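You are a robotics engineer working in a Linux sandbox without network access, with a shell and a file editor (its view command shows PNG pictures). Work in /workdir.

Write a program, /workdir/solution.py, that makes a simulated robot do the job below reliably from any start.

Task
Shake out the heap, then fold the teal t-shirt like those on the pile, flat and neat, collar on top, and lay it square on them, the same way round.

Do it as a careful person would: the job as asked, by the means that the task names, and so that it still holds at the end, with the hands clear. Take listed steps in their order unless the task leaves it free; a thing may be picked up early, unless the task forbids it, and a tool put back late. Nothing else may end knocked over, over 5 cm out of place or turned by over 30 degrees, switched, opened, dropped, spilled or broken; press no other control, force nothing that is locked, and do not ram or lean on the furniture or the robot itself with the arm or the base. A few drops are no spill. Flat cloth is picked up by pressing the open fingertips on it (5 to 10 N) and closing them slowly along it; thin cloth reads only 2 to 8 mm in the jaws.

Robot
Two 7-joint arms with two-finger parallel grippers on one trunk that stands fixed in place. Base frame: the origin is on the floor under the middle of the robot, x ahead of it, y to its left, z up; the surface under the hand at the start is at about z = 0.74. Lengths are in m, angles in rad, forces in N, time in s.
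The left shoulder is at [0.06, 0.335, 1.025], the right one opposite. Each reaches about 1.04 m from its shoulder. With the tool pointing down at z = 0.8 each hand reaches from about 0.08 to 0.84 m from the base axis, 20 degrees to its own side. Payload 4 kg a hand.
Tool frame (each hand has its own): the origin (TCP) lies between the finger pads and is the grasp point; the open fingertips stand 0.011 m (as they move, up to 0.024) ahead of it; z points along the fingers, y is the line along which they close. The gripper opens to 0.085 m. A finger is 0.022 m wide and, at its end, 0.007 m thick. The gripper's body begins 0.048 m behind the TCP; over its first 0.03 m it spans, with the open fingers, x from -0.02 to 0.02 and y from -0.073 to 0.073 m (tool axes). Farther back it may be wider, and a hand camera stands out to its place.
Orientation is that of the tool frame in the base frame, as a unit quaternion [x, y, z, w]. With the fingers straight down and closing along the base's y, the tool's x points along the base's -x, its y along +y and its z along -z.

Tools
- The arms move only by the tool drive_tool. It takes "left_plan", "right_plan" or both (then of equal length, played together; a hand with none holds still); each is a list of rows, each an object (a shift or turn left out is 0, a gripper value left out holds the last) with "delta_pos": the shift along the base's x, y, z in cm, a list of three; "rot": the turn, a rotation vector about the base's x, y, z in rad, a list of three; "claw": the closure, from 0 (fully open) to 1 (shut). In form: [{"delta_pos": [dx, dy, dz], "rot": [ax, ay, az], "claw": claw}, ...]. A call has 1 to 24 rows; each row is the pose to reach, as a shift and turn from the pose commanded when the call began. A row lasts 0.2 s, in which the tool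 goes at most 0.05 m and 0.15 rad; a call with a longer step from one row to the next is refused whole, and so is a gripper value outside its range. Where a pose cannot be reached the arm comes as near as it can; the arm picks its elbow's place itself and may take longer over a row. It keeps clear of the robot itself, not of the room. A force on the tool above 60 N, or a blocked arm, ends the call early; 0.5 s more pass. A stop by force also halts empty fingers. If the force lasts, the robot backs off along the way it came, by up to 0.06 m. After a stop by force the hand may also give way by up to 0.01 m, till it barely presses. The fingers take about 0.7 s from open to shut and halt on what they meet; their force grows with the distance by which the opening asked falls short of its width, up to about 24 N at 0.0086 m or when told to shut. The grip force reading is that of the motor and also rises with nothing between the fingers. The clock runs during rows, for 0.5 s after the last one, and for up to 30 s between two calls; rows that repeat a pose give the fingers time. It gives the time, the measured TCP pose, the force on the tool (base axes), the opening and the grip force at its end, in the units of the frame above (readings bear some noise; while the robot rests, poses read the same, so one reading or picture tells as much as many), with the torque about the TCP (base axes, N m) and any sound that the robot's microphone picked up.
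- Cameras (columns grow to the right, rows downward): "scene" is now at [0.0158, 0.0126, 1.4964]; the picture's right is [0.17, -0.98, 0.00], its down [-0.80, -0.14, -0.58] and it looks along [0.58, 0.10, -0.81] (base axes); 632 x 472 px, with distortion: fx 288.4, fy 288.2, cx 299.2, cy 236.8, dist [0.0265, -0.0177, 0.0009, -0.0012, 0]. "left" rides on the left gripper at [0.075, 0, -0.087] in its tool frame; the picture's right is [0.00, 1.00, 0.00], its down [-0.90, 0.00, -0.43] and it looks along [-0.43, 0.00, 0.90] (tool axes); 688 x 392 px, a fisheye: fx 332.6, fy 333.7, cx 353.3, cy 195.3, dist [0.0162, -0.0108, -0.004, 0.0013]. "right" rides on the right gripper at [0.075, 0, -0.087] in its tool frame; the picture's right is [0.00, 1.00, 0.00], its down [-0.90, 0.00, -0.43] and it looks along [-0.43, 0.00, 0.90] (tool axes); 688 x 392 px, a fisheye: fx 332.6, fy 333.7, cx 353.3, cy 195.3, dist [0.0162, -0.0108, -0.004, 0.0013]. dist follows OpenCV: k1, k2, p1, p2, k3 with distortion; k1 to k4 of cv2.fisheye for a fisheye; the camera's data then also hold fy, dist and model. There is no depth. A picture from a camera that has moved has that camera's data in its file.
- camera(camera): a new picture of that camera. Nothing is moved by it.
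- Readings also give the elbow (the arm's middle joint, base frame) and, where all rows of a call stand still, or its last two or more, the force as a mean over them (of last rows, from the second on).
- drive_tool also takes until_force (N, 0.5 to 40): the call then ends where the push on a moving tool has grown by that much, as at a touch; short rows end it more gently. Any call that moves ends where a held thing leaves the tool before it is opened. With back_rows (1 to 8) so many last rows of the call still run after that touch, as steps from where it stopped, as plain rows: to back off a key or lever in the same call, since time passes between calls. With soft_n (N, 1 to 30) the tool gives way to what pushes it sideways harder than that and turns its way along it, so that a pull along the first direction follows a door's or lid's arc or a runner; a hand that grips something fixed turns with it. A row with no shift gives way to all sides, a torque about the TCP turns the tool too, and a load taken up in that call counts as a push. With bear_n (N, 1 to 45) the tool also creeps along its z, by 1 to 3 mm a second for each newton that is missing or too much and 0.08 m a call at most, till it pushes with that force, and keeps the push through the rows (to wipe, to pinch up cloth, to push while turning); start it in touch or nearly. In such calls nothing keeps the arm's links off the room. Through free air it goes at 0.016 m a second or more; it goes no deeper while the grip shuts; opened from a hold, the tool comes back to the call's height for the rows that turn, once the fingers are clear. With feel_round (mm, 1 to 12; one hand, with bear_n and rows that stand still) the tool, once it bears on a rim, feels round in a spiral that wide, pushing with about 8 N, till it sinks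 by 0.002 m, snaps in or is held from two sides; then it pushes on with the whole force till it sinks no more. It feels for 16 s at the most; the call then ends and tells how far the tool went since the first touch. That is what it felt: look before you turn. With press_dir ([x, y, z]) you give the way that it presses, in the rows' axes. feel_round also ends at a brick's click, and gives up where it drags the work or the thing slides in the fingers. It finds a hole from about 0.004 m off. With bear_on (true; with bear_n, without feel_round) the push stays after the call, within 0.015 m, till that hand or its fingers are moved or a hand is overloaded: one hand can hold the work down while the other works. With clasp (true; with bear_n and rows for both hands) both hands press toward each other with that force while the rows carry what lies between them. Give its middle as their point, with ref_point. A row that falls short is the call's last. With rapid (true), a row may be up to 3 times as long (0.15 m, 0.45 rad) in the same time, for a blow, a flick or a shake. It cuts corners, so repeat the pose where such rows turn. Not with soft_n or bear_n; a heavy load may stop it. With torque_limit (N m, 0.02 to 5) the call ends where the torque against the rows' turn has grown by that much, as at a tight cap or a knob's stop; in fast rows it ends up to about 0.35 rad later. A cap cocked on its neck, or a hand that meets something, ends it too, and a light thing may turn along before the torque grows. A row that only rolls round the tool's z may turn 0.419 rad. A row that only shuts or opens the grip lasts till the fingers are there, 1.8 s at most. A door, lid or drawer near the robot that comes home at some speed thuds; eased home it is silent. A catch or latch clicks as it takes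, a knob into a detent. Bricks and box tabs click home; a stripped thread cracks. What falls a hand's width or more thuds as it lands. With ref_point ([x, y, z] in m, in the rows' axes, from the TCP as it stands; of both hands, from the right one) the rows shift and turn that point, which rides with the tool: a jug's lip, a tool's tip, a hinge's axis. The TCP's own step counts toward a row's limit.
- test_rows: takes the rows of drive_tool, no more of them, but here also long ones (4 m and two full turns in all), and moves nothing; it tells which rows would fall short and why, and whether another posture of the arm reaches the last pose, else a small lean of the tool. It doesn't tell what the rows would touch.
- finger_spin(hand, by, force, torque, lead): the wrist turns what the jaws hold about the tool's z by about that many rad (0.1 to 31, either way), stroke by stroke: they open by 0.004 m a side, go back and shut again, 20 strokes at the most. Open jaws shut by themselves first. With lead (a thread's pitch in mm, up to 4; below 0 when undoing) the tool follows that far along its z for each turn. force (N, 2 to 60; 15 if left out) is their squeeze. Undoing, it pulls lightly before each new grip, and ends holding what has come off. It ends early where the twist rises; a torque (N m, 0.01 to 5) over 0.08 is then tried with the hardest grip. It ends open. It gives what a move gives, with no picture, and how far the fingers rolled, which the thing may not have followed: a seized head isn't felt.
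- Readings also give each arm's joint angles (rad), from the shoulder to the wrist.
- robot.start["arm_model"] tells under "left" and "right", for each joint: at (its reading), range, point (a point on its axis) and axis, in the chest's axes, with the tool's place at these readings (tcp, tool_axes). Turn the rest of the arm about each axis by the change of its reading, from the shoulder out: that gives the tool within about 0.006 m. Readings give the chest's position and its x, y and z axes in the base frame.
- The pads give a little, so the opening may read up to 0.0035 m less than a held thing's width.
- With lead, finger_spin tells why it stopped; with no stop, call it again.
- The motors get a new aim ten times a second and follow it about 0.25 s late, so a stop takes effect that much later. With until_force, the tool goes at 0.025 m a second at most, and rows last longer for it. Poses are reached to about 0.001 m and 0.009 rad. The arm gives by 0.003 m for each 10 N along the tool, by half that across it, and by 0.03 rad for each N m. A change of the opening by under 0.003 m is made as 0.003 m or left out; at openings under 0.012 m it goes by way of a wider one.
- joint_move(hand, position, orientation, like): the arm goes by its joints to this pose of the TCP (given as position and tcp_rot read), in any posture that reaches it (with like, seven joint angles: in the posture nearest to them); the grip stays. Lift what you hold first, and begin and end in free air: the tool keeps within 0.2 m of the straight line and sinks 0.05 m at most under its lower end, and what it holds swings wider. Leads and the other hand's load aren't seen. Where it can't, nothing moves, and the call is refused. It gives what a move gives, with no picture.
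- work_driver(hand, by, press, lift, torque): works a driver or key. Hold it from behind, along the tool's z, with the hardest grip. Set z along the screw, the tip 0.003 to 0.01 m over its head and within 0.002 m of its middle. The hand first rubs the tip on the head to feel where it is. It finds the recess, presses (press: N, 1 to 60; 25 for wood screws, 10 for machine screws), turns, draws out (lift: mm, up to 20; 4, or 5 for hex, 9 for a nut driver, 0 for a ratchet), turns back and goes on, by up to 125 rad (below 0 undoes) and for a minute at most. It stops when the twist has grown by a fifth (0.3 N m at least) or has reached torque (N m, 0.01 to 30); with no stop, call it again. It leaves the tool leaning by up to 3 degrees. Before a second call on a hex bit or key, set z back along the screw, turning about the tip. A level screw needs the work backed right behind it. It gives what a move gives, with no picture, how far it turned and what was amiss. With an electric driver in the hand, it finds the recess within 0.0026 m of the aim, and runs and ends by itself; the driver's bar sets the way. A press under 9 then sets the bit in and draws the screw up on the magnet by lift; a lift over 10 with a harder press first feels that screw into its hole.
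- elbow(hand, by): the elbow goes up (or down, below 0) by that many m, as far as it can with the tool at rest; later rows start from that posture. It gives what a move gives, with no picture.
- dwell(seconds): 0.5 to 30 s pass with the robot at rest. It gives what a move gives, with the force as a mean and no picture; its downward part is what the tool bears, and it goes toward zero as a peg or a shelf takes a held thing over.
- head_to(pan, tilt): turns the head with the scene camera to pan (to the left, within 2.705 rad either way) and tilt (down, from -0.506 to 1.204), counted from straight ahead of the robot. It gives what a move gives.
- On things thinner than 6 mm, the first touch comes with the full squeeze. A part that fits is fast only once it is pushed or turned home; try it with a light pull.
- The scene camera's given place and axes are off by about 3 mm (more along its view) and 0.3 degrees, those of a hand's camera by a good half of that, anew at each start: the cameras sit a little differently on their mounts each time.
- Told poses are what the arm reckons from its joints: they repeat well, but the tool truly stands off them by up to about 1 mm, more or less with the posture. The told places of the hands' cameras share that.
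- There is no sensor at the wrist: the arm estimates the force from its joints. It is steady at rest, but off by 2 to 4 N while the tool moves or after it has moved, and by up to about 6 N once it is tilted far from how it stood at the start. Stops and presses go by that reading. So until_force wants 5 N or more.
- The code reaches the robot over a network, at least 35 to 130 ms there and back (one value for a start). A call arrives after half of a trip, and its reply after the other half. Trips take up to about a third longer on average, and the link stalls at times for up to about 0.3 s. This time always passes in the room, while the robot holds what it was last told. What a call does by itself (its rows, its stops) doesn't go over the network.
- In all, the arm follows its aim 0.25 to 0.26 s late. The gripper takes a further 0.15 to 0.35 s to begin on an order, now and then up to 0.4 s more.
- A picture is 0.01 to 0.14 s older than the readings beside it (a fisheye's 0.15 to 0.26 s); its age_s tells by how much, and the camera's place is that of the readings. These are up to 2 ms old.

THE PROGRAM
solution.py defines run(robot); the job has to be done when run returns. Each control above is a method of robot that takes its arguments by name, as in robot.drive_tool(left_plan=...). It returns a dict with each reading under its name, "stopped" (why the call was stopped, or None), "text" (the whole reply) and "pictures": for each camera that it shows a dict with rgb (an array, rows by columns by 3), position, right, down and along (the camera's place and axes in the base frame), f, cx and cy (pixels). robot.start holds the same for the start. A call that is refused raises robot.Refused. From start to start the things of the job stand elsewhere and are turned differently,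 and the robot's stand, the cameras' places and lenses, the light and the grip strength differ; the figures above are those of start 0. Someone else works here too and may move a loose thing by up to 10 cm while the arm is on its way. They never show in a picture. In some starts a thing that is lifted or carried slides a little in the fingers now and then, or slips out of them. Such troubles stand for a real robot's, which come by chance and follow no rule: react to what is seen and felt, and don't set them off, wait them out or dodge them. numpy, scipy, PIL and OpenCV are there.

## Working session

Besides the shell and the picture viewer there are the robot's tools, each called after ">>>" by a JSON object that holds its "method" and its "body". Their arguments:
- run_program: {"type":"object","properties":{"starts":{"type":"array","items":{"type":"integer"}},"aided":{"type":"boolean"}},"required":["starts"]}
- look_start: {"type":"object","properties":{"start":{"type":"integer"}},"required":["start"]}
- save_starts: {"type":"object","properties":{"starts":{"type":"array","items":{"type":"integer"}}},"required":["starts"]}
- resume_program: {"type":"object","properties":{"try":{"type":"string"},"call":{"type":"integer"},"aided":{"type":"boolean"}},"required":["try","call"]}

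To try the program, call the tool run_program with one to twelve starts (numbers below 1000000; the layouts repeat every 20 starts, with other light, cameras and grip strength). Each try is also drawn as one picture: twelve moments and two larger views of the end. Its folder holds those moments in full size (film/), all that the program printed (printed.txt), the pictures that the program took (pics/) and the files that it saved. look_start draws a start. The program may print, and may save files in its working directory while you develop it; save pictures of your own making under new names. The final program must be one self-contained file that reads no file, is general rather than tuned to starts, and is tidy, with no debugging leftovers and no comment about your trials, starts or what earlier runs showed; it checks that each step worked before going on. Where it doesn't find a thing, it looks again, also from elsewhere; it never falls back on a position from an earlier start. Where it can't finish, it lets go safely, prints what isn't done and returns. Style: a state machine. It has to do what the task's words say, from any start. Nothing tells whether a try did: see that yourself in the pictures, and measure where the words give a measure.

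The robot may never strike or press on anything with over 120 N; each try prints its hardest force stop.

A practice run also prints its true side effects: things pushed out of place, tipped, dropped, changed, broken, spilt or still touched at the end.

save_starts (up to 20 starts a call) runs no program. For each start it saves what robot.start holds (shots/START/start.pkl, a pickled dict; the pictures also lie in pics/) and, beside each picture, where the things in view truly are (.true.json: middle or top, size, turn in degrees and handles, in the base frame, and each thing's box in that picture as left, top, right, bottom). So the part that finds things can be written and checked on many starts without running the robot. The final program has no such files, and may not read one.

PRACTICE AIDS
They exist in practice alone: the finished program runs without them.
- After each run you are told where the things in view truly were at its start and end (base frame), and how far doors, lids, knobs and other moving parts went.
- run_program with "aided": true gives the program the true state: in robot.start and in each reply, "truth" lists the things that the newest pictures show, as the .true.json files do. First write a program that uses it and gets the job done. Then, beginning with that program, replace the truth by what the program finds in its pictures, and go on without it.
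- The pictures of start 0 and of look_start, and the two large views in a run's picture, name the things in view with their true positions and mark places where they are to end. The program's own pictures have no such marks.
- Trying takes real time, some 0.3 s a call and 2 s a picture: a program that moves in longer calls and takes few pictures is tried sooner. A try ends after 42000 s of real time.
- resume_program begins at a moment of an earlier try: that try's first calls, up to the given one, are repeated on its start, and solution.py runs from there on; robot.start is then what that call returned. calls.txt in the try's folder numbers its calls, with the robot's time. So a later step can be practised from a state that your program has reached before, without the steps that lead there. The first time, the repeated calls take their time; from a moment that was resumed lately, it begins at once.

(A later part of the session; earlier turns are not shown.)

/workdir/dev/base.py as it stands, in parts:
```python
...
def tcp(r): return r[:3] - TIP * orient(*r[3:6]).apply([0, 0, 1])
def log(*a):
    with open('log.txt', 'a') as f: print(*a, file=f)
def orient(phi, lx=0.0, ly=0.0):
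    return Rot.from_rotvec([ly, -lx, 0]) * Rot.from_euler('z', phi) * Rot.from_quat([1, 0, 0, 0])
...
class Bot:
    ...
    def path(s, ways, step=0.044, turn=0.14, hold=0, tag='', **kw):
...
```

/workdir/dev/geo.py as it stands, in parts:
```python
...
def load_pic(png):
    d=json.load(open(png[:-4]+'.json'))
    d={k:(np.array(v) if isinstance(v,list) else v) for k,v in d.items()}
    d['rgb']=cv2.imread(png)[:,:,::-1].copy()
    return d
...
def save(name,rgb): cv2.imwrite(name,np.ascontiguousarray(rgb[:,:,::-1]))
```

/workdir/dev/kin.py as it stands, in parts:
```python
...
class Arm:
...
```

View /workdir/pics/a.png

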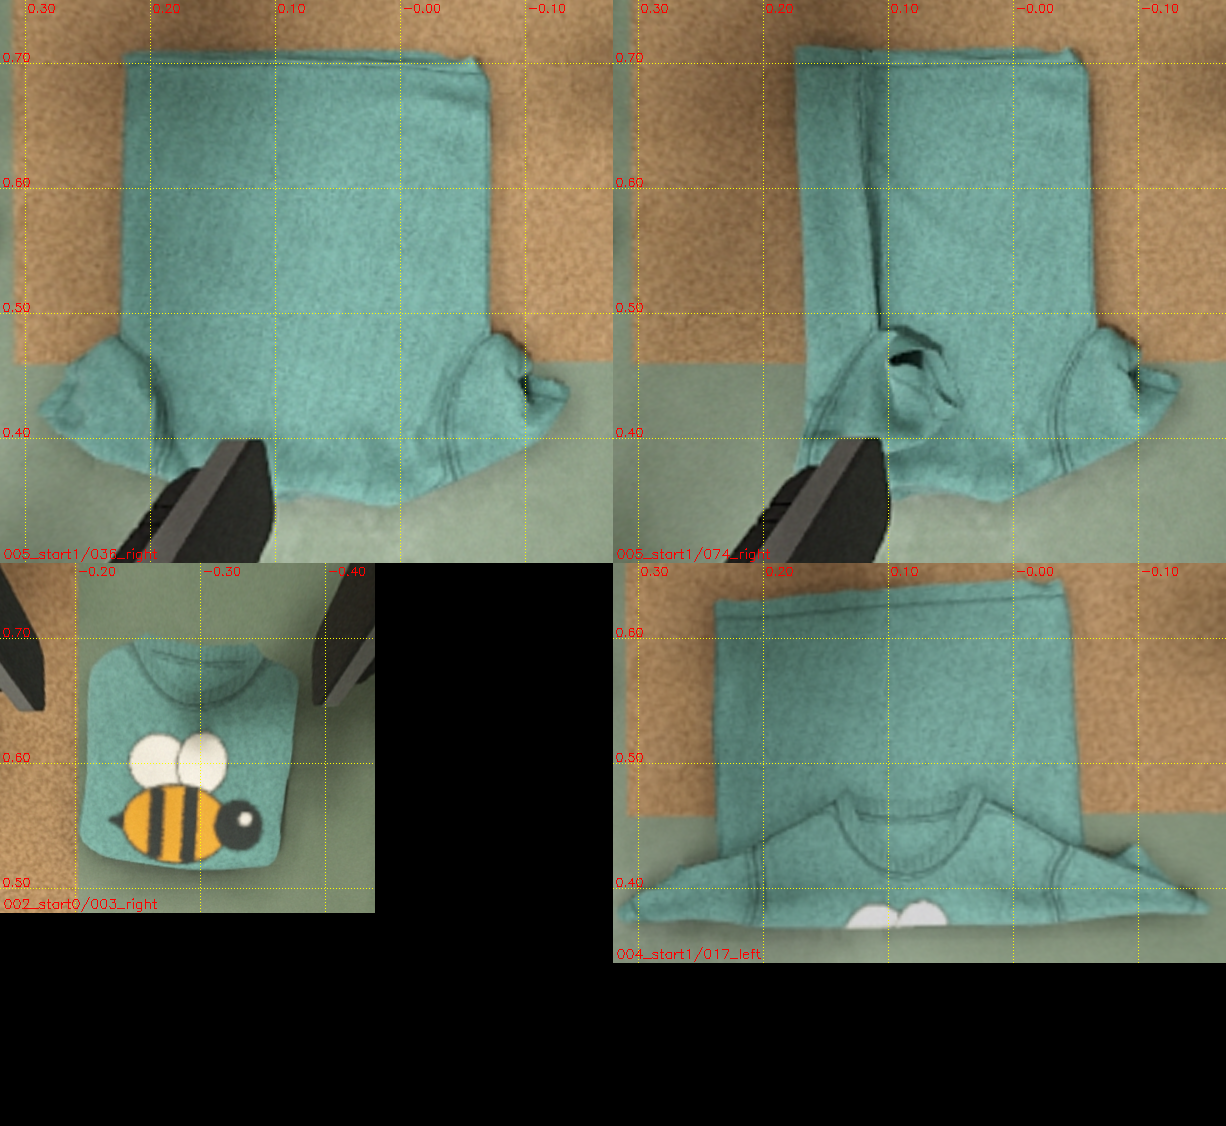

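```bash
cd /workdir && cat > dev/clear.py <<'E'
import sys,pickle; sys.path.insert(0,'/workdir/dev')
from kin import *
from base import orient,tcp,ZT
np.set_printoptions(precision=2,suppress=True,linewidth=160)
s=pickle.load(open('/workdir/shots/0/start.pkl','rb'))
A={h:Arm(s,h) for h in ('left','right')}
SH={'left':np.array([0.06,0.335,1.025]),'right':np.array([0.06,-0.335,1.025])}
def solve(h,r,sw=0.0):
    # elbow in the vertical plane (sw=0) or swung outward
    R=orient(*r[3:6]); w=r[:3]-0.333*R.apply([0,0,1]); d=w-SH[h]; D=np.linalg.norm(d)
    if D>0.733: return None
    a=(0.4208**2-0.3144**2+D*D)/(2*D); hgt=np.sqrt(max(0.4208**2-a*a,0)); u=d/D
    up=np.array([0,0,1.])-u[2]*u; up/=np.linalg.norm(up); side=np.cross(up,u)*(1 if h=='left' else -1)
    e=SH[h]+a*u+hgt*(np.cos(sw)*up+np.sin(sw)*side)
    f=(w-e)/0.3144; j6=np.arccos(f@R.apply([0,0,1]))
    t=tcp(r); cam=t+R.apply([0.07,0,-0.11])
    caps=[(SH[h],e,0.055),(e,w,0.05),(w,t+R.apply([0,0,-0.09]),0.048),(cam+R.apply([0,0.03,0]),cam-R.apply([0,0.03,0]),0.03),(t+R.apply([0,0,-0.09]),r[:3],0.02)]
    return caps,D,j6
def dist(c1,c2):
    t=np.linspace(0,1,15)[:,None]; best=9
    for a,b,r in c1:
        for c,d,q in c2:
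            best=min(best,np.linalg.norm((a+t*(b-a))[:,None]-(c+t*(d-c))[None],axis=2).min()-r-q)
    return best
def fit(h,r):
    r=np.array(r,float)
    for _ in range(100):
        w=r[:3]-0.333*orient(*r[3:6]).apply([0,0,1])
        if np.linalg.norm(w-SH[h])<0.715: break
        d=(w-SH[h])[:2]; r[4:6]+=0.02*d/np.linalg.norm(d)
    return r
if __name__=='__main__':
    for nm,l,r in (('ok',[0.692,0.215,0.749,0,0,0],[0.425,0.272,0.749,0,0,0]),('blocked',[0.427,-0.103,0.82,0,0,0],[0.688,-0.063,0.81,0,0,0])):
        print(nm,dist(solve('left',np.array(l))[0],solve('right',np.array(r))[0]))
    for beta,c in ((0,(0.49,0.07)),(-15,(0.48,0.10)),(-25,(0.47,0.12)),(15,(0.48,0.08)),(25,(0.46,0.10))):
        b=np.radians(beta); d=np.array([np.cos(b),np.sin(b)]); n=np.array([-d[1],d[0]])
        for sg in (1,-1):
            for far in ('left','right'):
                near='left' if far=='right' else 'right'; out=[]
                for t in (0,0.5,1):
                    ph=np.array(c)+0.175*d+sg*(0.14-0.085*t)*n; ps=np.array(c)-0.09*d+sg*(0.21-0.22*t)*n
                    ln=sg*0.3*t*n
                    rf=fit(far,[*ph,ZT+0.1*(t==0)+0.04,b,*ln]); rn=fit(near,[*ps,ZT+0.1*(t<1),b,*ln])
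                    out.append('%.2f(lean %.2f %.2f)'%(dist(solve(far,rf)[0],solve(near,rn)[0]),np.linalg.norm(rf[4:6]-ln),np.linalg.norm(rn[4:6]-ln)))
                print(beta,'flap',sg,'far',far,*out)
E
python3 dev/clear.py
```

```text
ok 0.016629101065373506
blocked -0.01884913007152561
0 flap 1 far left 0.00(lean 0.00 0.02) 0.00(lean 0.00 0.00) 0.11(lean 0.00 0.00)
0 flap 1 far right 0.10(lean 0.38 0.00) 0.07(lean 0.14 0.00) 0.02(lean 0.00 0.00)
0 flap -1 far left 0.11(lean 0.12 0.00) 0.02(lean 0.00 0.00) 0.04(lean 0.00 0.00)
0 flap -1 far right -0.01(lean 0.00 0.00) 0.03(lean 0.00 0.00) 0.11(lean 0.14 0.00)
-15 flap 1 far left -0.01(lean 0.00 0.20) -0.04(lean 0.00 0.00) 0.08(lean 0.00 0.00)
-15 flap 1 far right 0.11(lean 0.38 0.00) 0.10(lean 0.10 0.00) 0.09(lean 0.00 0.00)
-15 flap -1 far left 0.07(lean 0.02 0.00) -0.02(lean 0.00 0.00) 0.02(lean 0.00 0.00)
-15 flap -1 far right 0.06(lean 0.00 0.00) 0.09(lean 0.00 0.00) 0.12(lean 0.10 0.00)
-25 flap 1 far left -0.00(lean 0.00 0.30) -0.04(lean 0.00 0.00) 0.07(lean 0.00 0.00)
-25 flap 1 far right 0.12(lean 0.36 0.00) 0.11(lean 0.06 0.00) 0.12(lean 0.00 0.00)
-25 flap -1 far left 0.05(lean 0.00 0.00) -0.03(lean 0.00 0.00) 0.03(lean 0.00 0.00)
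-25 flap -1 far right 0.11(lean 0.00 0.00) 0.12(lean 0.00 0.00) 0.12(lean 0.04 0.00)
15 flap 1 far left 0.02(lean 0.00 0.00) 0.05(lean 0.00 0.00) 0.12(lean 0.00 0.00)
15 flap 1 far right 0.09(lean 0.38 0.00) 0.02(lean 0.18 0.00) -0.02(lean 0.08 0.00)
15 flap -1 far left 0.12(lean 0.08 0.00) 0.07(lean 0.00 0.00) 0.08(lean 0.00 0.00)
15 flap -1 far right -0.06(lean 0.06 0.00) -0.01(lean 0.08 0.00) 0.09(lean 0.18 0.00)
25 flap 1 far left 0.03(lean 0.00 0.00) 0.08(lean 0.00 0.00) 0.12(lean 0.00 0.00)
25 flap 1 far right 0.08(lean 0.36 0.00) 0.00(lean 0.20 0.00) -0.05(lean 0.10 0.00)
25 flap -1 far left 0.12(lean 0.00 0.00) 0.09(lean 0.00 0.00) 0.10(lean 0.00 0.00)
25 flap -1 far right -0.07(lean 0.12 0.00) -0.04(lean 0.10 0.00) 0.07(lean 0.18 0.00)
```

```bash
mkdir -p /workdir/src && cd /workdir && cat > src/10_view.py <<'E'
# ---------------------------------------------------------------- pictures

RES = 0.002                                   # side of a top view's cell
ORIGIN = np.array([0.14, -0.56])              # base x, y of its first cell
CELLS = (450, 560)
GRID = ORIGIN + RES * np.stack(np.indices(CELLS), -1)


def unit(v):
    v = np.asarray(v, float)
    return v / (np.linalg.norm(v) + 1e-12)


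def heading(angle):
    return np.array([np.cos(angle), np.sin(angle)])


def bearing(v):
    return float(np.arctan2(v[1], v[0]))


def wrap(angle):
    return (angle + np.pi) % (2 * np.pi) - np.pi


def axes(angle):
    """Rows: the direction at this angle and the one to its left."""
    return np.array([heading(angle), heading(angle + np.pi / 2)])


def disc(radius):
    n = 2 * int(round(radius / RES)) + 1
    return cv2.getStructuringElement(cv2.MORPH_ELLIPSE, (n, n))


def morph(mask, operation, radius):
    return cv2.morphologyEx(mask.astype(np.uint8), operation, disc(radius)) > 0


def grow(mask, radius):
    return morph(mask, cv2.MORPH_DILATE, radius)


def area(mask):
    return float(mask.sum()) * RES ** 2


def blobs(mask, least):
    """Connected parts of at least this area, the largest first."""
    count, labels, stats, _ = cv2.connectedComponentsWithStats(mask.astype(np.uint8))
    order = sorted(range(1, count), key=lambda i: -stats[i, 4])
    return [labels == i for i in order if stats[i, 4] * RES ** 2 >= least]


def outline(mask):
    contours, _ = cv2.findContours(mask.astype(np.uint8), cv2.RETR_EXTERNAL, cv2.CHAIN_APPROX_NONE)
    return ORIGIN + RES * max(contours, key=len)[:, 0, ::-1]


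def fill(polygon):
    mask = np.zeros(CELLS, np.uint8)
    cv2.fillPoly(mask, [np.round((polygon - ORIGIN)[:, ::-1] / RES * 8).astype(np.int32)], 1, shift=3)
    return mask > 0


def sample(image, points, order=0):
    cells = (np.asarray(points) - ORIGIN) / RES
    return ndimage.map_coordinates(image.astype(np.float32), np.moveaxis(np.atleast_2d(cells), -1, 0), order=order)


def project(picture, points):
    """Pixels of points given in the base frame."""
    offset = points - picture["position"]
    x, y, z = (offset @ np.asarray(picture[axis]) for axis in ("right", "down", "along"))
    k = picture["dist"]
    if picture["model"] == "fisheye":
        r = np.hypot(x, y) + 1e-12
        angle = np.arctan2(r, z)
        a2 = angle ** 2
        scale = angle * (1 + a2 * (k[0] + a2 * (k[1] + a2 * (k[2] + a2 * k[3])))) / r
        u, v, seen = scale * x, scale * y, angle < 1.0
    else:
        a, b = x / np.maximum(z, 1e-3), y / np.maximum(z, 1e-3)
        r2 = a * a + b * b
        scale = 1 + r2 * (k[0] + r2 * (k[1] + r2 * k[4]))
        u = a * scale + 2 * k[2] * a * b + k[3] * (r2 + 2 * a * a)
        v = b * scale + k[2] * (r2 + 2 * b * b) + 2 * k[3] * a * b
        seen = r2 < 2.2
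    pixels = np.stack([picture["f"] * u + picture["cx"], picture["fy"] * v + picture["cy"]], -1)
    return np.where(seen[..., None], pixels, -1e4).astype(np.float32)


def clear_of_fingers(picture):
    """The pixels of a hand camera's picture that the hand itself doesn't cover."""
    rgb = picture["rgb"]
    grey = cv2.GaussianBlur(rgb.max(-1), (0, 0), 1.0)
    dark = grey < 0.36 * np.median(grey)
    dark[:int(0.57 * len(dark))] = False
    dark = cv2.morphologyEx(dark.astype(np.uint8), cv2.MORPH_CLOSE, np.ones((5, 5), np.uint8))
    _, labels = cv2.connectedComponents(dark)
    hand = np.isin(labels, labels[-3:][labels[-3:] > 0]).astype(np.uint8)
    return cv2.dilate(hand, cv2.getStructuringElement(cv2.MORPH_ELLIPSE, (27, 21))) == 0


def chroma(rgb):
    """Green over red, blue over green and brightness, as logarithms."""
    logs = np.log(rgb.astype(np.float32) + 4)
    return np.stack([logs[..., 1] - logs[..., 0], logs[..., 2] - logs[..., 1], logs[..., 1]], -1)


def table_colour(picture, table_z):
    """The chroma of the green table top in this picture."""
    near = GRID[60:330:3, 50:510:3]
    pixels = project(picture, np.dstack([near, np.full(near.shape[:2], table_z)]))
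    rgb = cv2.remap(cv2.blur(picture["rgb"], (3, 3)), pixels, None, cv2.INTER_LINEAR).reshape(-1, 3)
    tones = chroma(rgb[(rgb[:, 1] > 70) & (rgb[:, 1] < 250)])
    green = tones[(tones[:, 0] - tones[:, 1] > 0.19) & (np.abs(tones[:, 0] + tones[:, 1] + 0.05) < 0.22)]
    if len(green) < 200:
        return np.array([0.12, -0.17, np.log(175.0)])
    colour = np.median(green, 0)
    for _ in range(3):
        colour = np.median(green[np.linalg.norm(green[:, :2] - colour[:2], axis=1) < 0.12], 0)
    return colour


def classify(rgb, table):
    """Masks of the shirts' teal, their print's colours and the bare work surface."""
    green, blue, light = np.moveaxis(chroma(cv2.GaussianBlur(rgb, (0, 0), 0.7)) - table, -1, 0)
    orange = (blue < -0.55) & (green < -0.25)
    black = (light < -0.85) & (green < 0.08) & ~orange
    teal = (green + blue > 0.16) & (green > 0.07) & ~black
    white = (blue - 0.6 * green > 0.13) & (green < 0.0) & (green > -0.25) & (light > -0.35)
    bare = (np.abs(blue - 0.6 * green + 0.02) < 0.13) & (green > -0.5) & (green < 0.1) & (light > -0.8)
    return {"teal": teal, "orange": orange, "black": black, "white": white, "bare": bare & ~teal}


class View:
    """One hand camera's picture laid out on a level plane."""

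    def __init__(self, picture, table_z, z):
        pixels = project(picture, np.dstack([GRID, np.full(CELLS, z)]))
        self.rgb = cv2.remap(picture["rgb"], pixels, None, cv2.INTER_LINEAR)
        clear = clear_of_fingers(picture).astype(np.uint8)
        self.seen = morph(cv2.remap(clear, pixels, None, cv2.INTER_NEAREST), cv2.MORPH_ERODE, 0.004)
        self.eye = np.asarray(picture["position"], float)
        self.masks = {name: mask & self.seen
                      for name, mask in classify(self.rgb, table_colour(picture, table_z)).items()}
        teal = morph(self.masks["teal"], cv2.MORPH_OPEN, 0.002)
        marks = morph(self.masks["orange"] | self.masks["black"] | self.masks["white"], cv2.MORPH_CLOSE, 0.004)
        hull = np.zeros(CELLS, bool)
        for part in blobs(morph(teal, cv2.MORPH_CLOSE, 0.004), 0.002):
            hull |= fill(cv2.convexHull(outline(part).astype(np.float32))[:, 0])
        cloth = morph(teal | (marks & grow(hull, 0.004)), cv2.MORPH_CLOSE, 0.003)
        self.cloth = morph(ndimage.binary_fill_holes(cloth), cv2.MORPH_OPEN, 0.003)


class Sight:
    """What several views agree on."""

    def __init__(self, pictures, table_z, z):
        self.pictures = pictures
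        self.views = [View(picture, table_z, z) for picture in pictures]
        self.seen = np.any([view.seen for view in self.views], 0)
        self.cloth = self.seen & np.all([view.cloth | ~view.seen for view in self.views], 0)
        self.loose = np.any([view.cloth for view in self.views], 0)

    def mask(self, name):
        return np.any([view.masks[name] for view in self.views], 0)


E
cat > src/00_head.py <<'E'
import cv2
import numpy as np
from scipy import ndimage, optimize
from scipy.spatial.transform import Rotation

E
cat > dev/lib.py <<'E'
import sys,glob; sys.path.insert(0,'/workdir/dev')
from geo import load_pic,save
for _f in sorted(glob.glob('/workdir/src/[0-7]*.py')): exec(compile(open(_f).read(),_f,'exec'))
np.set_printoptions(precision=3,suppress=True,linewidth=180)
def show(rgb,masks=(),polys=(),pts=(),box=(0.22,0.88,-0.45,0.42),sc=1.0,text=''):
    im=cv2.resize(rgb,None,fx=2,fy=2,interpolation=cv2.INTER_CUBIC)
    cols=[(255,0,0),(0,0,255),(255,0,255),(255,255,0),(0,0,0),(255,255,255)]
    px=lambda P:np.round((np.asarray(P)-ORIGIN)[...,::-1]/RES*2+0.5).astype(np.int32)
    for k,m in enumerate(masks):
        c,_=cv2.findContours(cv2.resize(m.astype(np.uint8),None,fx=2,fy=2,interpolation=cv2.INTER_NEAREST),cv2.RETR_LIST,cv2.CHAIN_APPROX_NONE); cv2.drawContours(im,c,-1,cols[k%6],1)
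    for k,p in enumerate(polys):
        if len(p): cv2.polylines(im,[px(p)],True,cols[(k+len(masks))%6],1)
    for p in pts: cv2.circle(im,tuple(int(v) for v in px(p)),4,(255,0,0),-1)
    a=px([box[0],box[2]]); b=px([box[1],box[3]])
    im=np.ascontiguousarray(im[a[1]:b[1],a[0]:b[0]][::-1,::-1])
    if sc!=1: im=cv2.resize(im,None,fx=sc,fy=sc,interpolation=cv2.INTER_AREA if sc<1 else cv2.INTER_CUBIC)
    for k,t in enumerate(text.split('\n')): cv2.putText(im,t,(3,13+14*k),0,0.42,(255,255,255),3); cv2.putText(im,t,(3,13+14*k),0,0.42,(0,0,0),1)
    return im
def sheet(ims,cols,out='/workdir/pics/a.png'):
    H=max(i.shape[0] for i in ims); W=max(i.shape[1] for i in ims)
    S=np.zeros((H*((len(ims)+cols-1)//cols),W*cols,3),np.uint8)
    for k,im in enumerate(ims): S[k//cols*H:k//cols*H+im.shape[0],k%cols*W:k%cols*W+im.shape[1]]=im
    save(out,S)
def blend(s):
    w=np.array([v.seen*(1e-3+np.exp(-np.linalg.norm(GRID-v.eye[:2],axis=-1)**2/0.01)) for v in s.views])[...,None]
    return ((w*np.array([v.rgb for v in s.views])).sum(0)/(w.sum(0)+1e-9)).astype(np.uint8)
E
python3 - <<'E'
import sys; sys.path.insert(0,'/workdir/dev')
from lib import *
import time
ims=[]
for d,a,b in (('runs/004_start1','017','018'),('runs/004_start4','018','019'),('runs/005_start1','073','074'),('shots/0','000','000'),('shots/6','000','000'),('shots/16','000','000')):
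    t=time.time(); s=Sight([load_pic(f'/workdir/{d}/pics/{a}_left.png'),load_pic(f'/workdir/{d}/pics/{b}_right.png')],0.741,0.745); print(time.time()-t)
    ims.append(show(blend(s),[s.cloth,s.loose,s.mask('bare')],sc=0.75))
sheet(ims,2)
E
```

```text
0.24563026428222656
0.18356657028198242
0.13661909103393555
0.14786505699157715
0.13263154029846191
0.13071107864379883
```

View /workdir/pics/a.png

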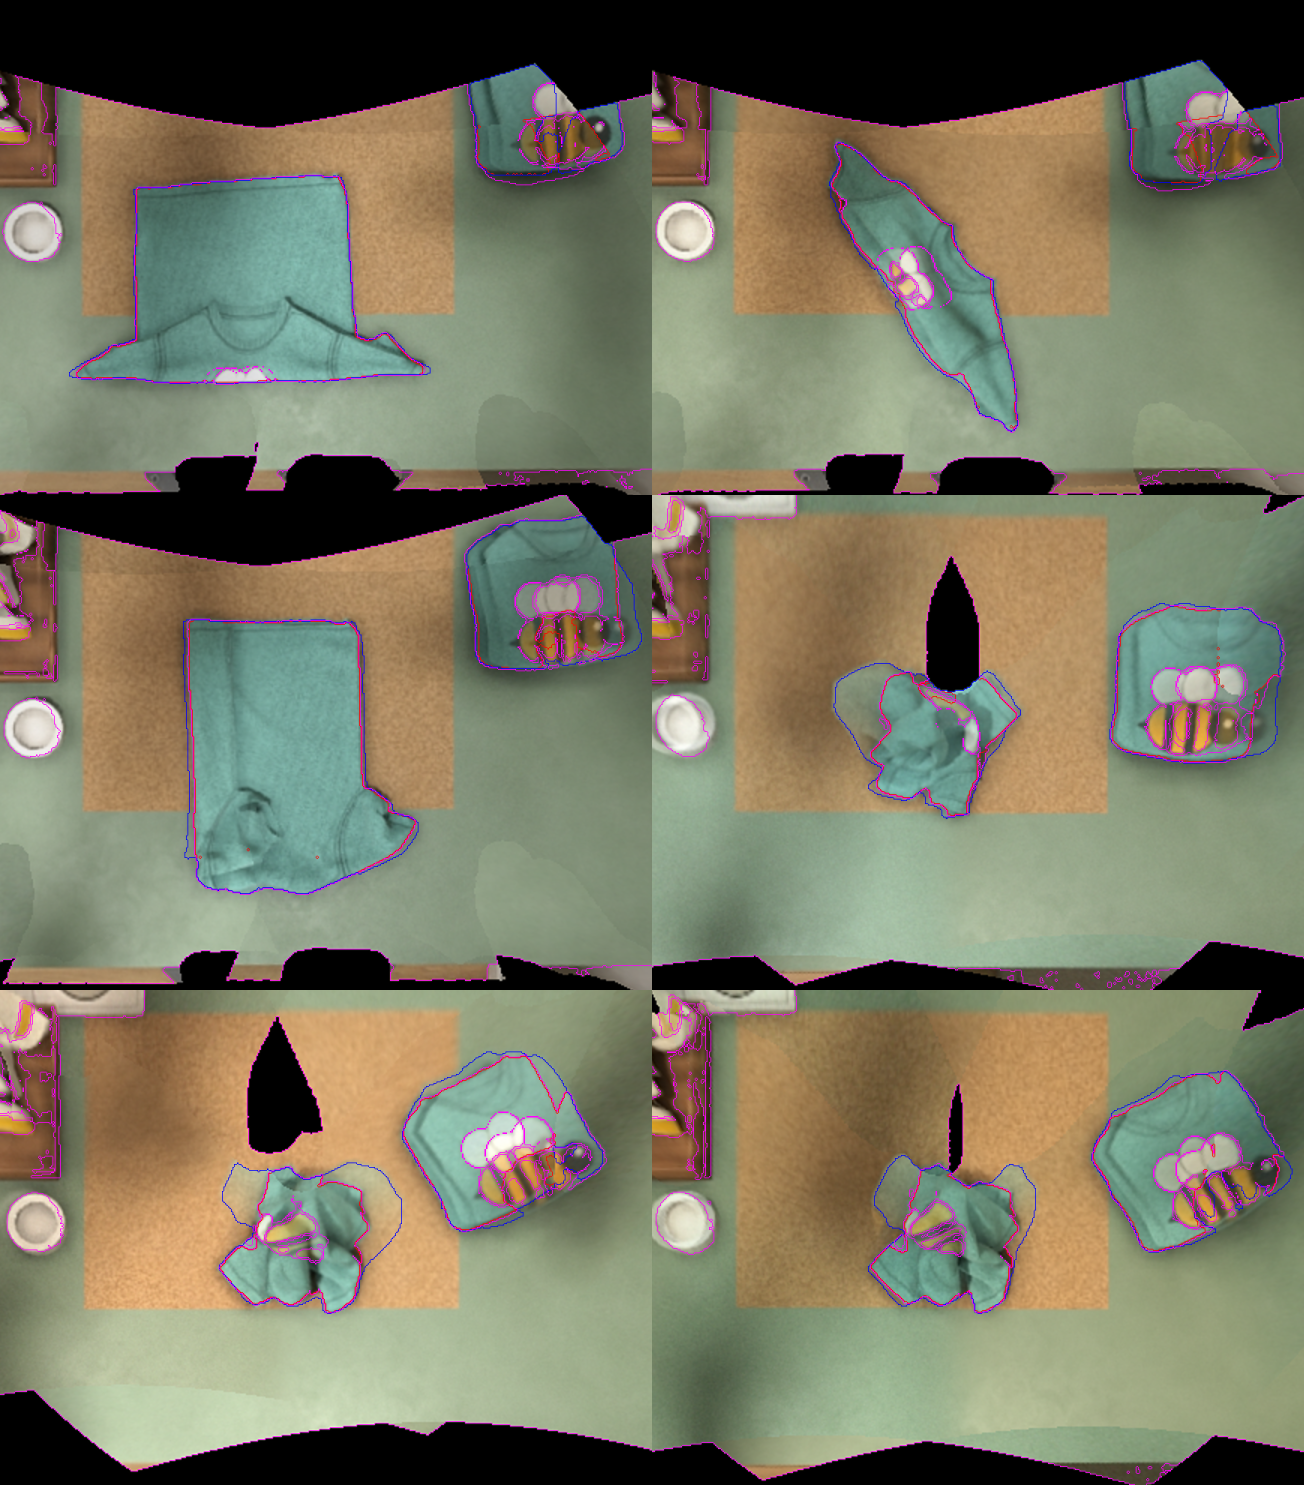

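```bash
cd /workdir && python3 - <<'E'
s=open('src/10_view.py').read()
i=s.index("def clear_of_fingers"); j=s.index("def chroma")
s=s[:i]+'''def clear_of_fingers(picture):
    """The pixels of a hand camera's picture that its own open fingers don't cover."""
    clear = np.ones(picture["rgb"].shape[:2], np.uint8)
    tool = Rotation.from_quat(picture["tool_rot"])
    for side in (-1, 1):
        for box in FINGER_BOXES:
            corners = np.array(list(itertools.product(*box))) * (1, side, 1)
            pixels = project(picture, picture["tool_position"] + tool.apply(corners), widest=2.0)
            cv2.fillConvexPoly(clear, cv2.convexHull(pixels.astype(np.int32)), 0)
    return clear


'''+s[j:]
s=s.replace("def project(picture, points):","def project(picture, points, widest=1.0):").replace("angle < 1.0","angle < widest")
s=s.replace("clear = clear_of_fingers(picture).astype(np.uint8)","clear = clear_of_fingers(picture)")
s=s.replace("GRID = ORIGIN + RES * np.stack(np.indices(CELLS), -1)\n","""GRID = ORIGIN + RES * np.stack(np.indices(CELLS), -1)
FINGER_BOXES = (((-0.014, 0.015), (0.039, 0.056), (-0.03, 0.015)),
                ((-0.02, 0.023), (0.036, 0.078), (-0.06, -0.022)))
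""")
open('src/10_view.py','w').write(s)
open('src/00_head.py','w').write('''import itertools

import cv2
import numpy as np
from scipy import ndimage, optimize
from scipy.spatial.transform import Rotation

TABLE_Z = 0.741

''')
s=open('dev/lib.py').read()
s+='''
_lp=load_pic
def load_pic(f):
    p=_lp(f)
    if p['model']=='fisheye' and 'tool_rot' not in p:
        C=np.array([p['right'],p['down'],p['along']]).T; T=np.array([[0,1,0],[-0.9018,0,-0.4321],[-0.4321,0,0.9018]]).T
        R=Rotation.from_matrix(C@T.T); p['tool_rot']=R.as_quat(); p['tool_position']=p['position']-R.apply([0.075,0,-0.087])
    return p
'''
open('dev/lib.py','w').write(s)
E
cat > src/20_shirt.py <<'E'
# ---------------------------------------------------------------- the shirt's shape
# Shirt coordinates: u from the collar toward the hem, v across.

LENGTH, HALF_BODY = 0.378, 0.146
HALF_OUTLINE = np.array([(0.012, 0.0), (0.0, 0.052), (0.010, 0.064), (0.043, 0.125), (0.098, 0.222),
                         (0.152, 0.185), (0.148, HALF_BODY), (LENGTH, HALF_BODY)])
PATTERN = np.vstack([HALF_OUTLINE, HALF_OUTLINE[:0:-1] * (1, -1)])
MIDDLE = np.array([0.19, 0.0])
HEM_CORNERS = np.array([(LENGTH, HALF_BODY), (LENGTH, -HALF_BODY)])
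SLEEVE_TIPS = np.array([(0.098, 0.222), (0.098, -0.222)])


def clip(polygon, normal, offset):
    """The part of a polygon on the near side of a line."""
    depth = polygon @ normal - offset
    points = []
    for i in range(len(polygon)):
        if depth[i - 1] * depth[i] < 0:
            points.append(polygon[i - 1] + (polygon[i] - polygon[i - 1]) * depth[i - 1] / (depth[i - 1] - depth[i]))
        if depth[i] <= 0:
            points.append(polygon[i])
    return np.array(points).reshape(-1, 2)


class Lie:
    """The pattern lying on the table, folded over along one line at most."""

    def __init__(self, x, y, angle, crease_angle=0.0, crease_offset=1.0):
        self.values = np.array([x, y, angle, crease_angle, crease_offset])
        self.normal = heading(crease_angle)
        self.offset = crease_offset + MIDDLE @ self.normal
        self.angle, self.match = angle, 0.0

    def place(self, points):
        """Where points of the pattern lie."""
        points = np.asarray(points, float)
        beyond = np.maximum(points @ self.normal - self.offset, 0)
        return self.values[:2] + (points - 2 * beyond[..., None] * self.normal - MIDDLE) @ axes(self.angle)

    def layers(self):
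        parts = clip(PATTERN, self.normal, self.offset), clip(PATTERN, -self.normal, -self.offset)
        return [self.place(part) for part in parts if len(part) > 2]

    def exposed(self, point):
        """Whether this point of the pattern has no other part on or under it."""
        beyond = point @ self.normal - self.offset
        twin = point - 2 * beyond * self.normal
        inside = cv2.pointPolygonTest(PATTERN.astype(np.float32), tuple(float(c) for c in twin), True)
        return abs(beyond) > 0.025 and inside < -0.02


def raster(polygons, centre, step, size):
    image = np.zeros((size, size), np.uint8)
    for polygon in polygons:
        cells = (polygon - centre) / step + (size - 1) / 2
        cv2.fillPoly(image, [np.round(cells[:, ::-1] * 16).astype(np.int32)], 1, shift=4)
    return image


def polar(image):
    """An image unrolled about its centroid, with rings weighted by their length, and that centroid."""
    centroid = np.argwhere(image).mean(0)
    rings = np.arange(0.5, 0.45 * len(image))
    turns = np.arange(90) * 2 * np.pi / 90
    cells = centroid[:, None, None] + heading(turns)[:, :, None] * rings
    return ndimage.map_coordinates(image.astype(np.float32), cells, order=1) * np.sqrt(rings), centroid


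@functools.lru_cache(None)
def folded_patterns():
    """Creases all over the pattern, each with its unrolled silhouette and centroid."""
    creases, spectra, centroids = [], [], []
    for angle in np.radians(np.arange(0, 181, 6)):
        for offset in np.arange(0, ((PATTERN - MIDDLE) @ heading(angle)).max() + 0.012, 0.012):
            rings, centroid = polar(raster(Lie(0, 0, 0, angle, offset).layers(), 0, 0.01, 71))
            for side in (1, -1):
                creases.append((side * angle, offset))
                spectra.append(np.fft.rfft(np.roll(rings[::-1], 1, 0) if side < 0 else rings, axis=0))
                centroids.append((centroid - 35) * 0.01 * (1, side))
    return creases, np.array(spectra, np.complex64), np.array(centroids)


def window(mask, step, size):
    centre = GRID[mask].mean(0)
    points = centre + step * (np.stack(np.indices((size, size)), -1) - (size - 1) / 2)
    return centre, (sample(mask, points, 1) > 0.5).astype(np.uint8)


def refine(mask, lie, free=5):
    """The lie near the given one that covers the mask best, varying its first so many values."""
    centre, image = window(mask, 0.003, 230)
    steps = np.array([0.012, 0.012, 0.06, 0.08, 0.012])[:free]

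    def miss(change):
        values = lie.values + np.r_[change, np.zeros(5 - free)]
        model = raster(Lie(*values).layers(), centre, 0.003, 230)
        return cv2.countNonZero(model ^ image) / cv2.countNonZero(model | image)

    best = optimize.minimize(miss, np.zeros(free), method="Nelder-Mead", options={
        "initial_simplex": np.vstack([np.zeros(free), np.diag(steps)]), "xatol": 1e-3, "fatol": 5e-4, "maxfev": 200})
    found = Lie(*(lie.values + np.r_[best.x, np.zeros(5 - free)]))
    found.match = 1 - best.fun
    return found


def recognise(mask):
    """The lie that explains a silhouette best."""
    creases, spectra, centroids = folded_patterns()
    centre, image = window(mask, 0.01, 71)
    spectrum = np.fft.rfft(polar(image)[0], axis=0)
    common = np.fft.irfft(np.einsum("kr,nkr->nk", spectrum, spectra.conj()), axis=1)
    own = np.fft.irfft((np.abs(spectra) ** 2).sum(2), axis=1)[:, :1]
    scores = 2 * common - own
    starts = []
    for flat in np.argsort(-scores, axis=None)[:3000]:
        index, turn = np.unravel_index(flat, scores.shape)
        angle = turn * 2 * np.pi / 90
        lie = Lie(*(centre - centroids[index] @ axes(angle)), angle, *creases[index])
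        marks = lie.place(np.vstack([HEM_CORNERS, SLEEVE_TIPS]))
        if all(np.abs(marks - other).max() > 0.05 for _, other in starts):
            starts.append((lie, marks))
        if len(starts) == 8:
            break
    return max((refine(mask, lie) for lie, _ in starts), key=lambda lie: lie.match)


def corners(mask):
    """The pointed places of a silhouette: position, outward direction and sharpness (0 to 1)."""
    line = ndimage.gaussian_filter1d(outline(mask), 1.0, axis=0, mode="wrap")
    ahead, behind = np.roll(line, -9, 0) - line, np.roll(line, 9, 0) - line
    ahead, behind = (arm / (np.linalg.norm(arm, axis=1, keepdims=True) + 1e-9) for arm in (ahead, behind))
    inward = (ahead + behind) / 2
    sharp = np.linalg.norm(inward, axis=1) * (sample(mask, line + 0.012 * inward) > 0)
    peaks = (sharp == ndimage.maximum_filter1d(sharp, 17, mode="wrap")) & (sharp > 0.35)
    return [(line[i], -unit(inward[i]), sharp[i]) for i in np.flatnonzero(peaks)]


def flat_tips(sight, mask):
    """Corners of the cloth that two views put at the same place: those lie on the table."""
    near = grow(mask, 0.006)
    found = [(index, *corner) for index, view in enumerate(sight.views)
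             for part in blobs(view.cloth, 0.004) if (part & mask).any()
             for corner in corners(part)
             if sample(near, corner[0])[0] and not sample(grow(~view.seen, 0.008), corner[0])[0]]
    tips = []
    for _, point, outward, _ in sorted(found, key=lambda corner: -corner[3]):
        same = [c for c in found if np.linalg.norm(c[1] - point) < 0.009 and c[2] @ outward > 0.7]
        if len({c[0] for c in same}) > 1 and all(np.linalg.norm(point - tip[0]) > 0.02 for tip in tips):
            tips.append((np.mean([c[1] for c in same], 0), unit(np.mean([c[2] for c in same], 0)),
                         np.mean([c[3] for c in same])))
    return tips


def snap(mask, point, outward, radius=0.035):
    """The place near a point where the silhouette reaches farthest in a direction, or None."""
    line = outline(mask)
    line = line[np.linalg.norm(line - point, axis=1) < radius]
    if len(line) < 5:
        return None
    reach = line @ outward
    return line[reach > reach.max() - 0.002].mean(0)


E
sed -i 's/^import itertools/import functools\nimport itertools/' src/00_head.py
python3 - <<'E'
import sys; sys.path.insert(0,'/workdir/dev')
from lib import *
import time
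ims=[]
for d,a,b in (('runs/004_start1','017','018'),('runs/004_start4','018','019'),('runs/005_start1','073','074'),('runs/005_start1','035','036'),('shots/0','000','000'),('shots/6','000','000')):
    s=Sight([load_pic(f'/workdir/{d}/pics/{a}_left.png'),load_pic(f'/workdir/{d}/pics/{b}_right.png')],0.741,0.745)
    m=min(blobs(s.cloth,0.01),key=lambda m:abs(GRID[m].mean(0)[1]-0.05))
    t=time.time(); l=recognise(m); print(time.time()-t,l.values,l.match,[l.exposed(p) for p in np.vstack([HEM_CORNERS,SLEEVE_TIPS])])
    ims.append(show(blend(s),[m],l.layers(),[t[0] for t in flat_tips(s,m)],box=(0.22,0.8,-0.2,0.36),sc=0.8))
sheet(ims,3)
E
```

```text
0.32878589630126953 [0.447 0.088 0.073 3.102 0.076] 0.9481210855949895 [True, True, True, np.False_]
0.11914491653442383 [ 0.448  0.101  0.783  1.57  -0.   ] 0.591568657400336 [False, False, False, False]
0.13467073440551758 [0.52  0.084 0.006 1.593 0.076] 0.9439309919901417 [False, True, False, True]
0.13277006149291992 [ 0.515  0.074 -0.004  3.057  0.16 ] 0.9544546544147023 [True, True, True, True]
0.12176990509033203 [ 0.469  0.077  1.157  1.574 -0.   ] 0.3300940922412463 [False, False, False, False]
0.12514090538024902 [ 0.557 -0.065 -0.09  -1.571  0.   ] 0.4232145635599813 [False, False, False, False]
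```

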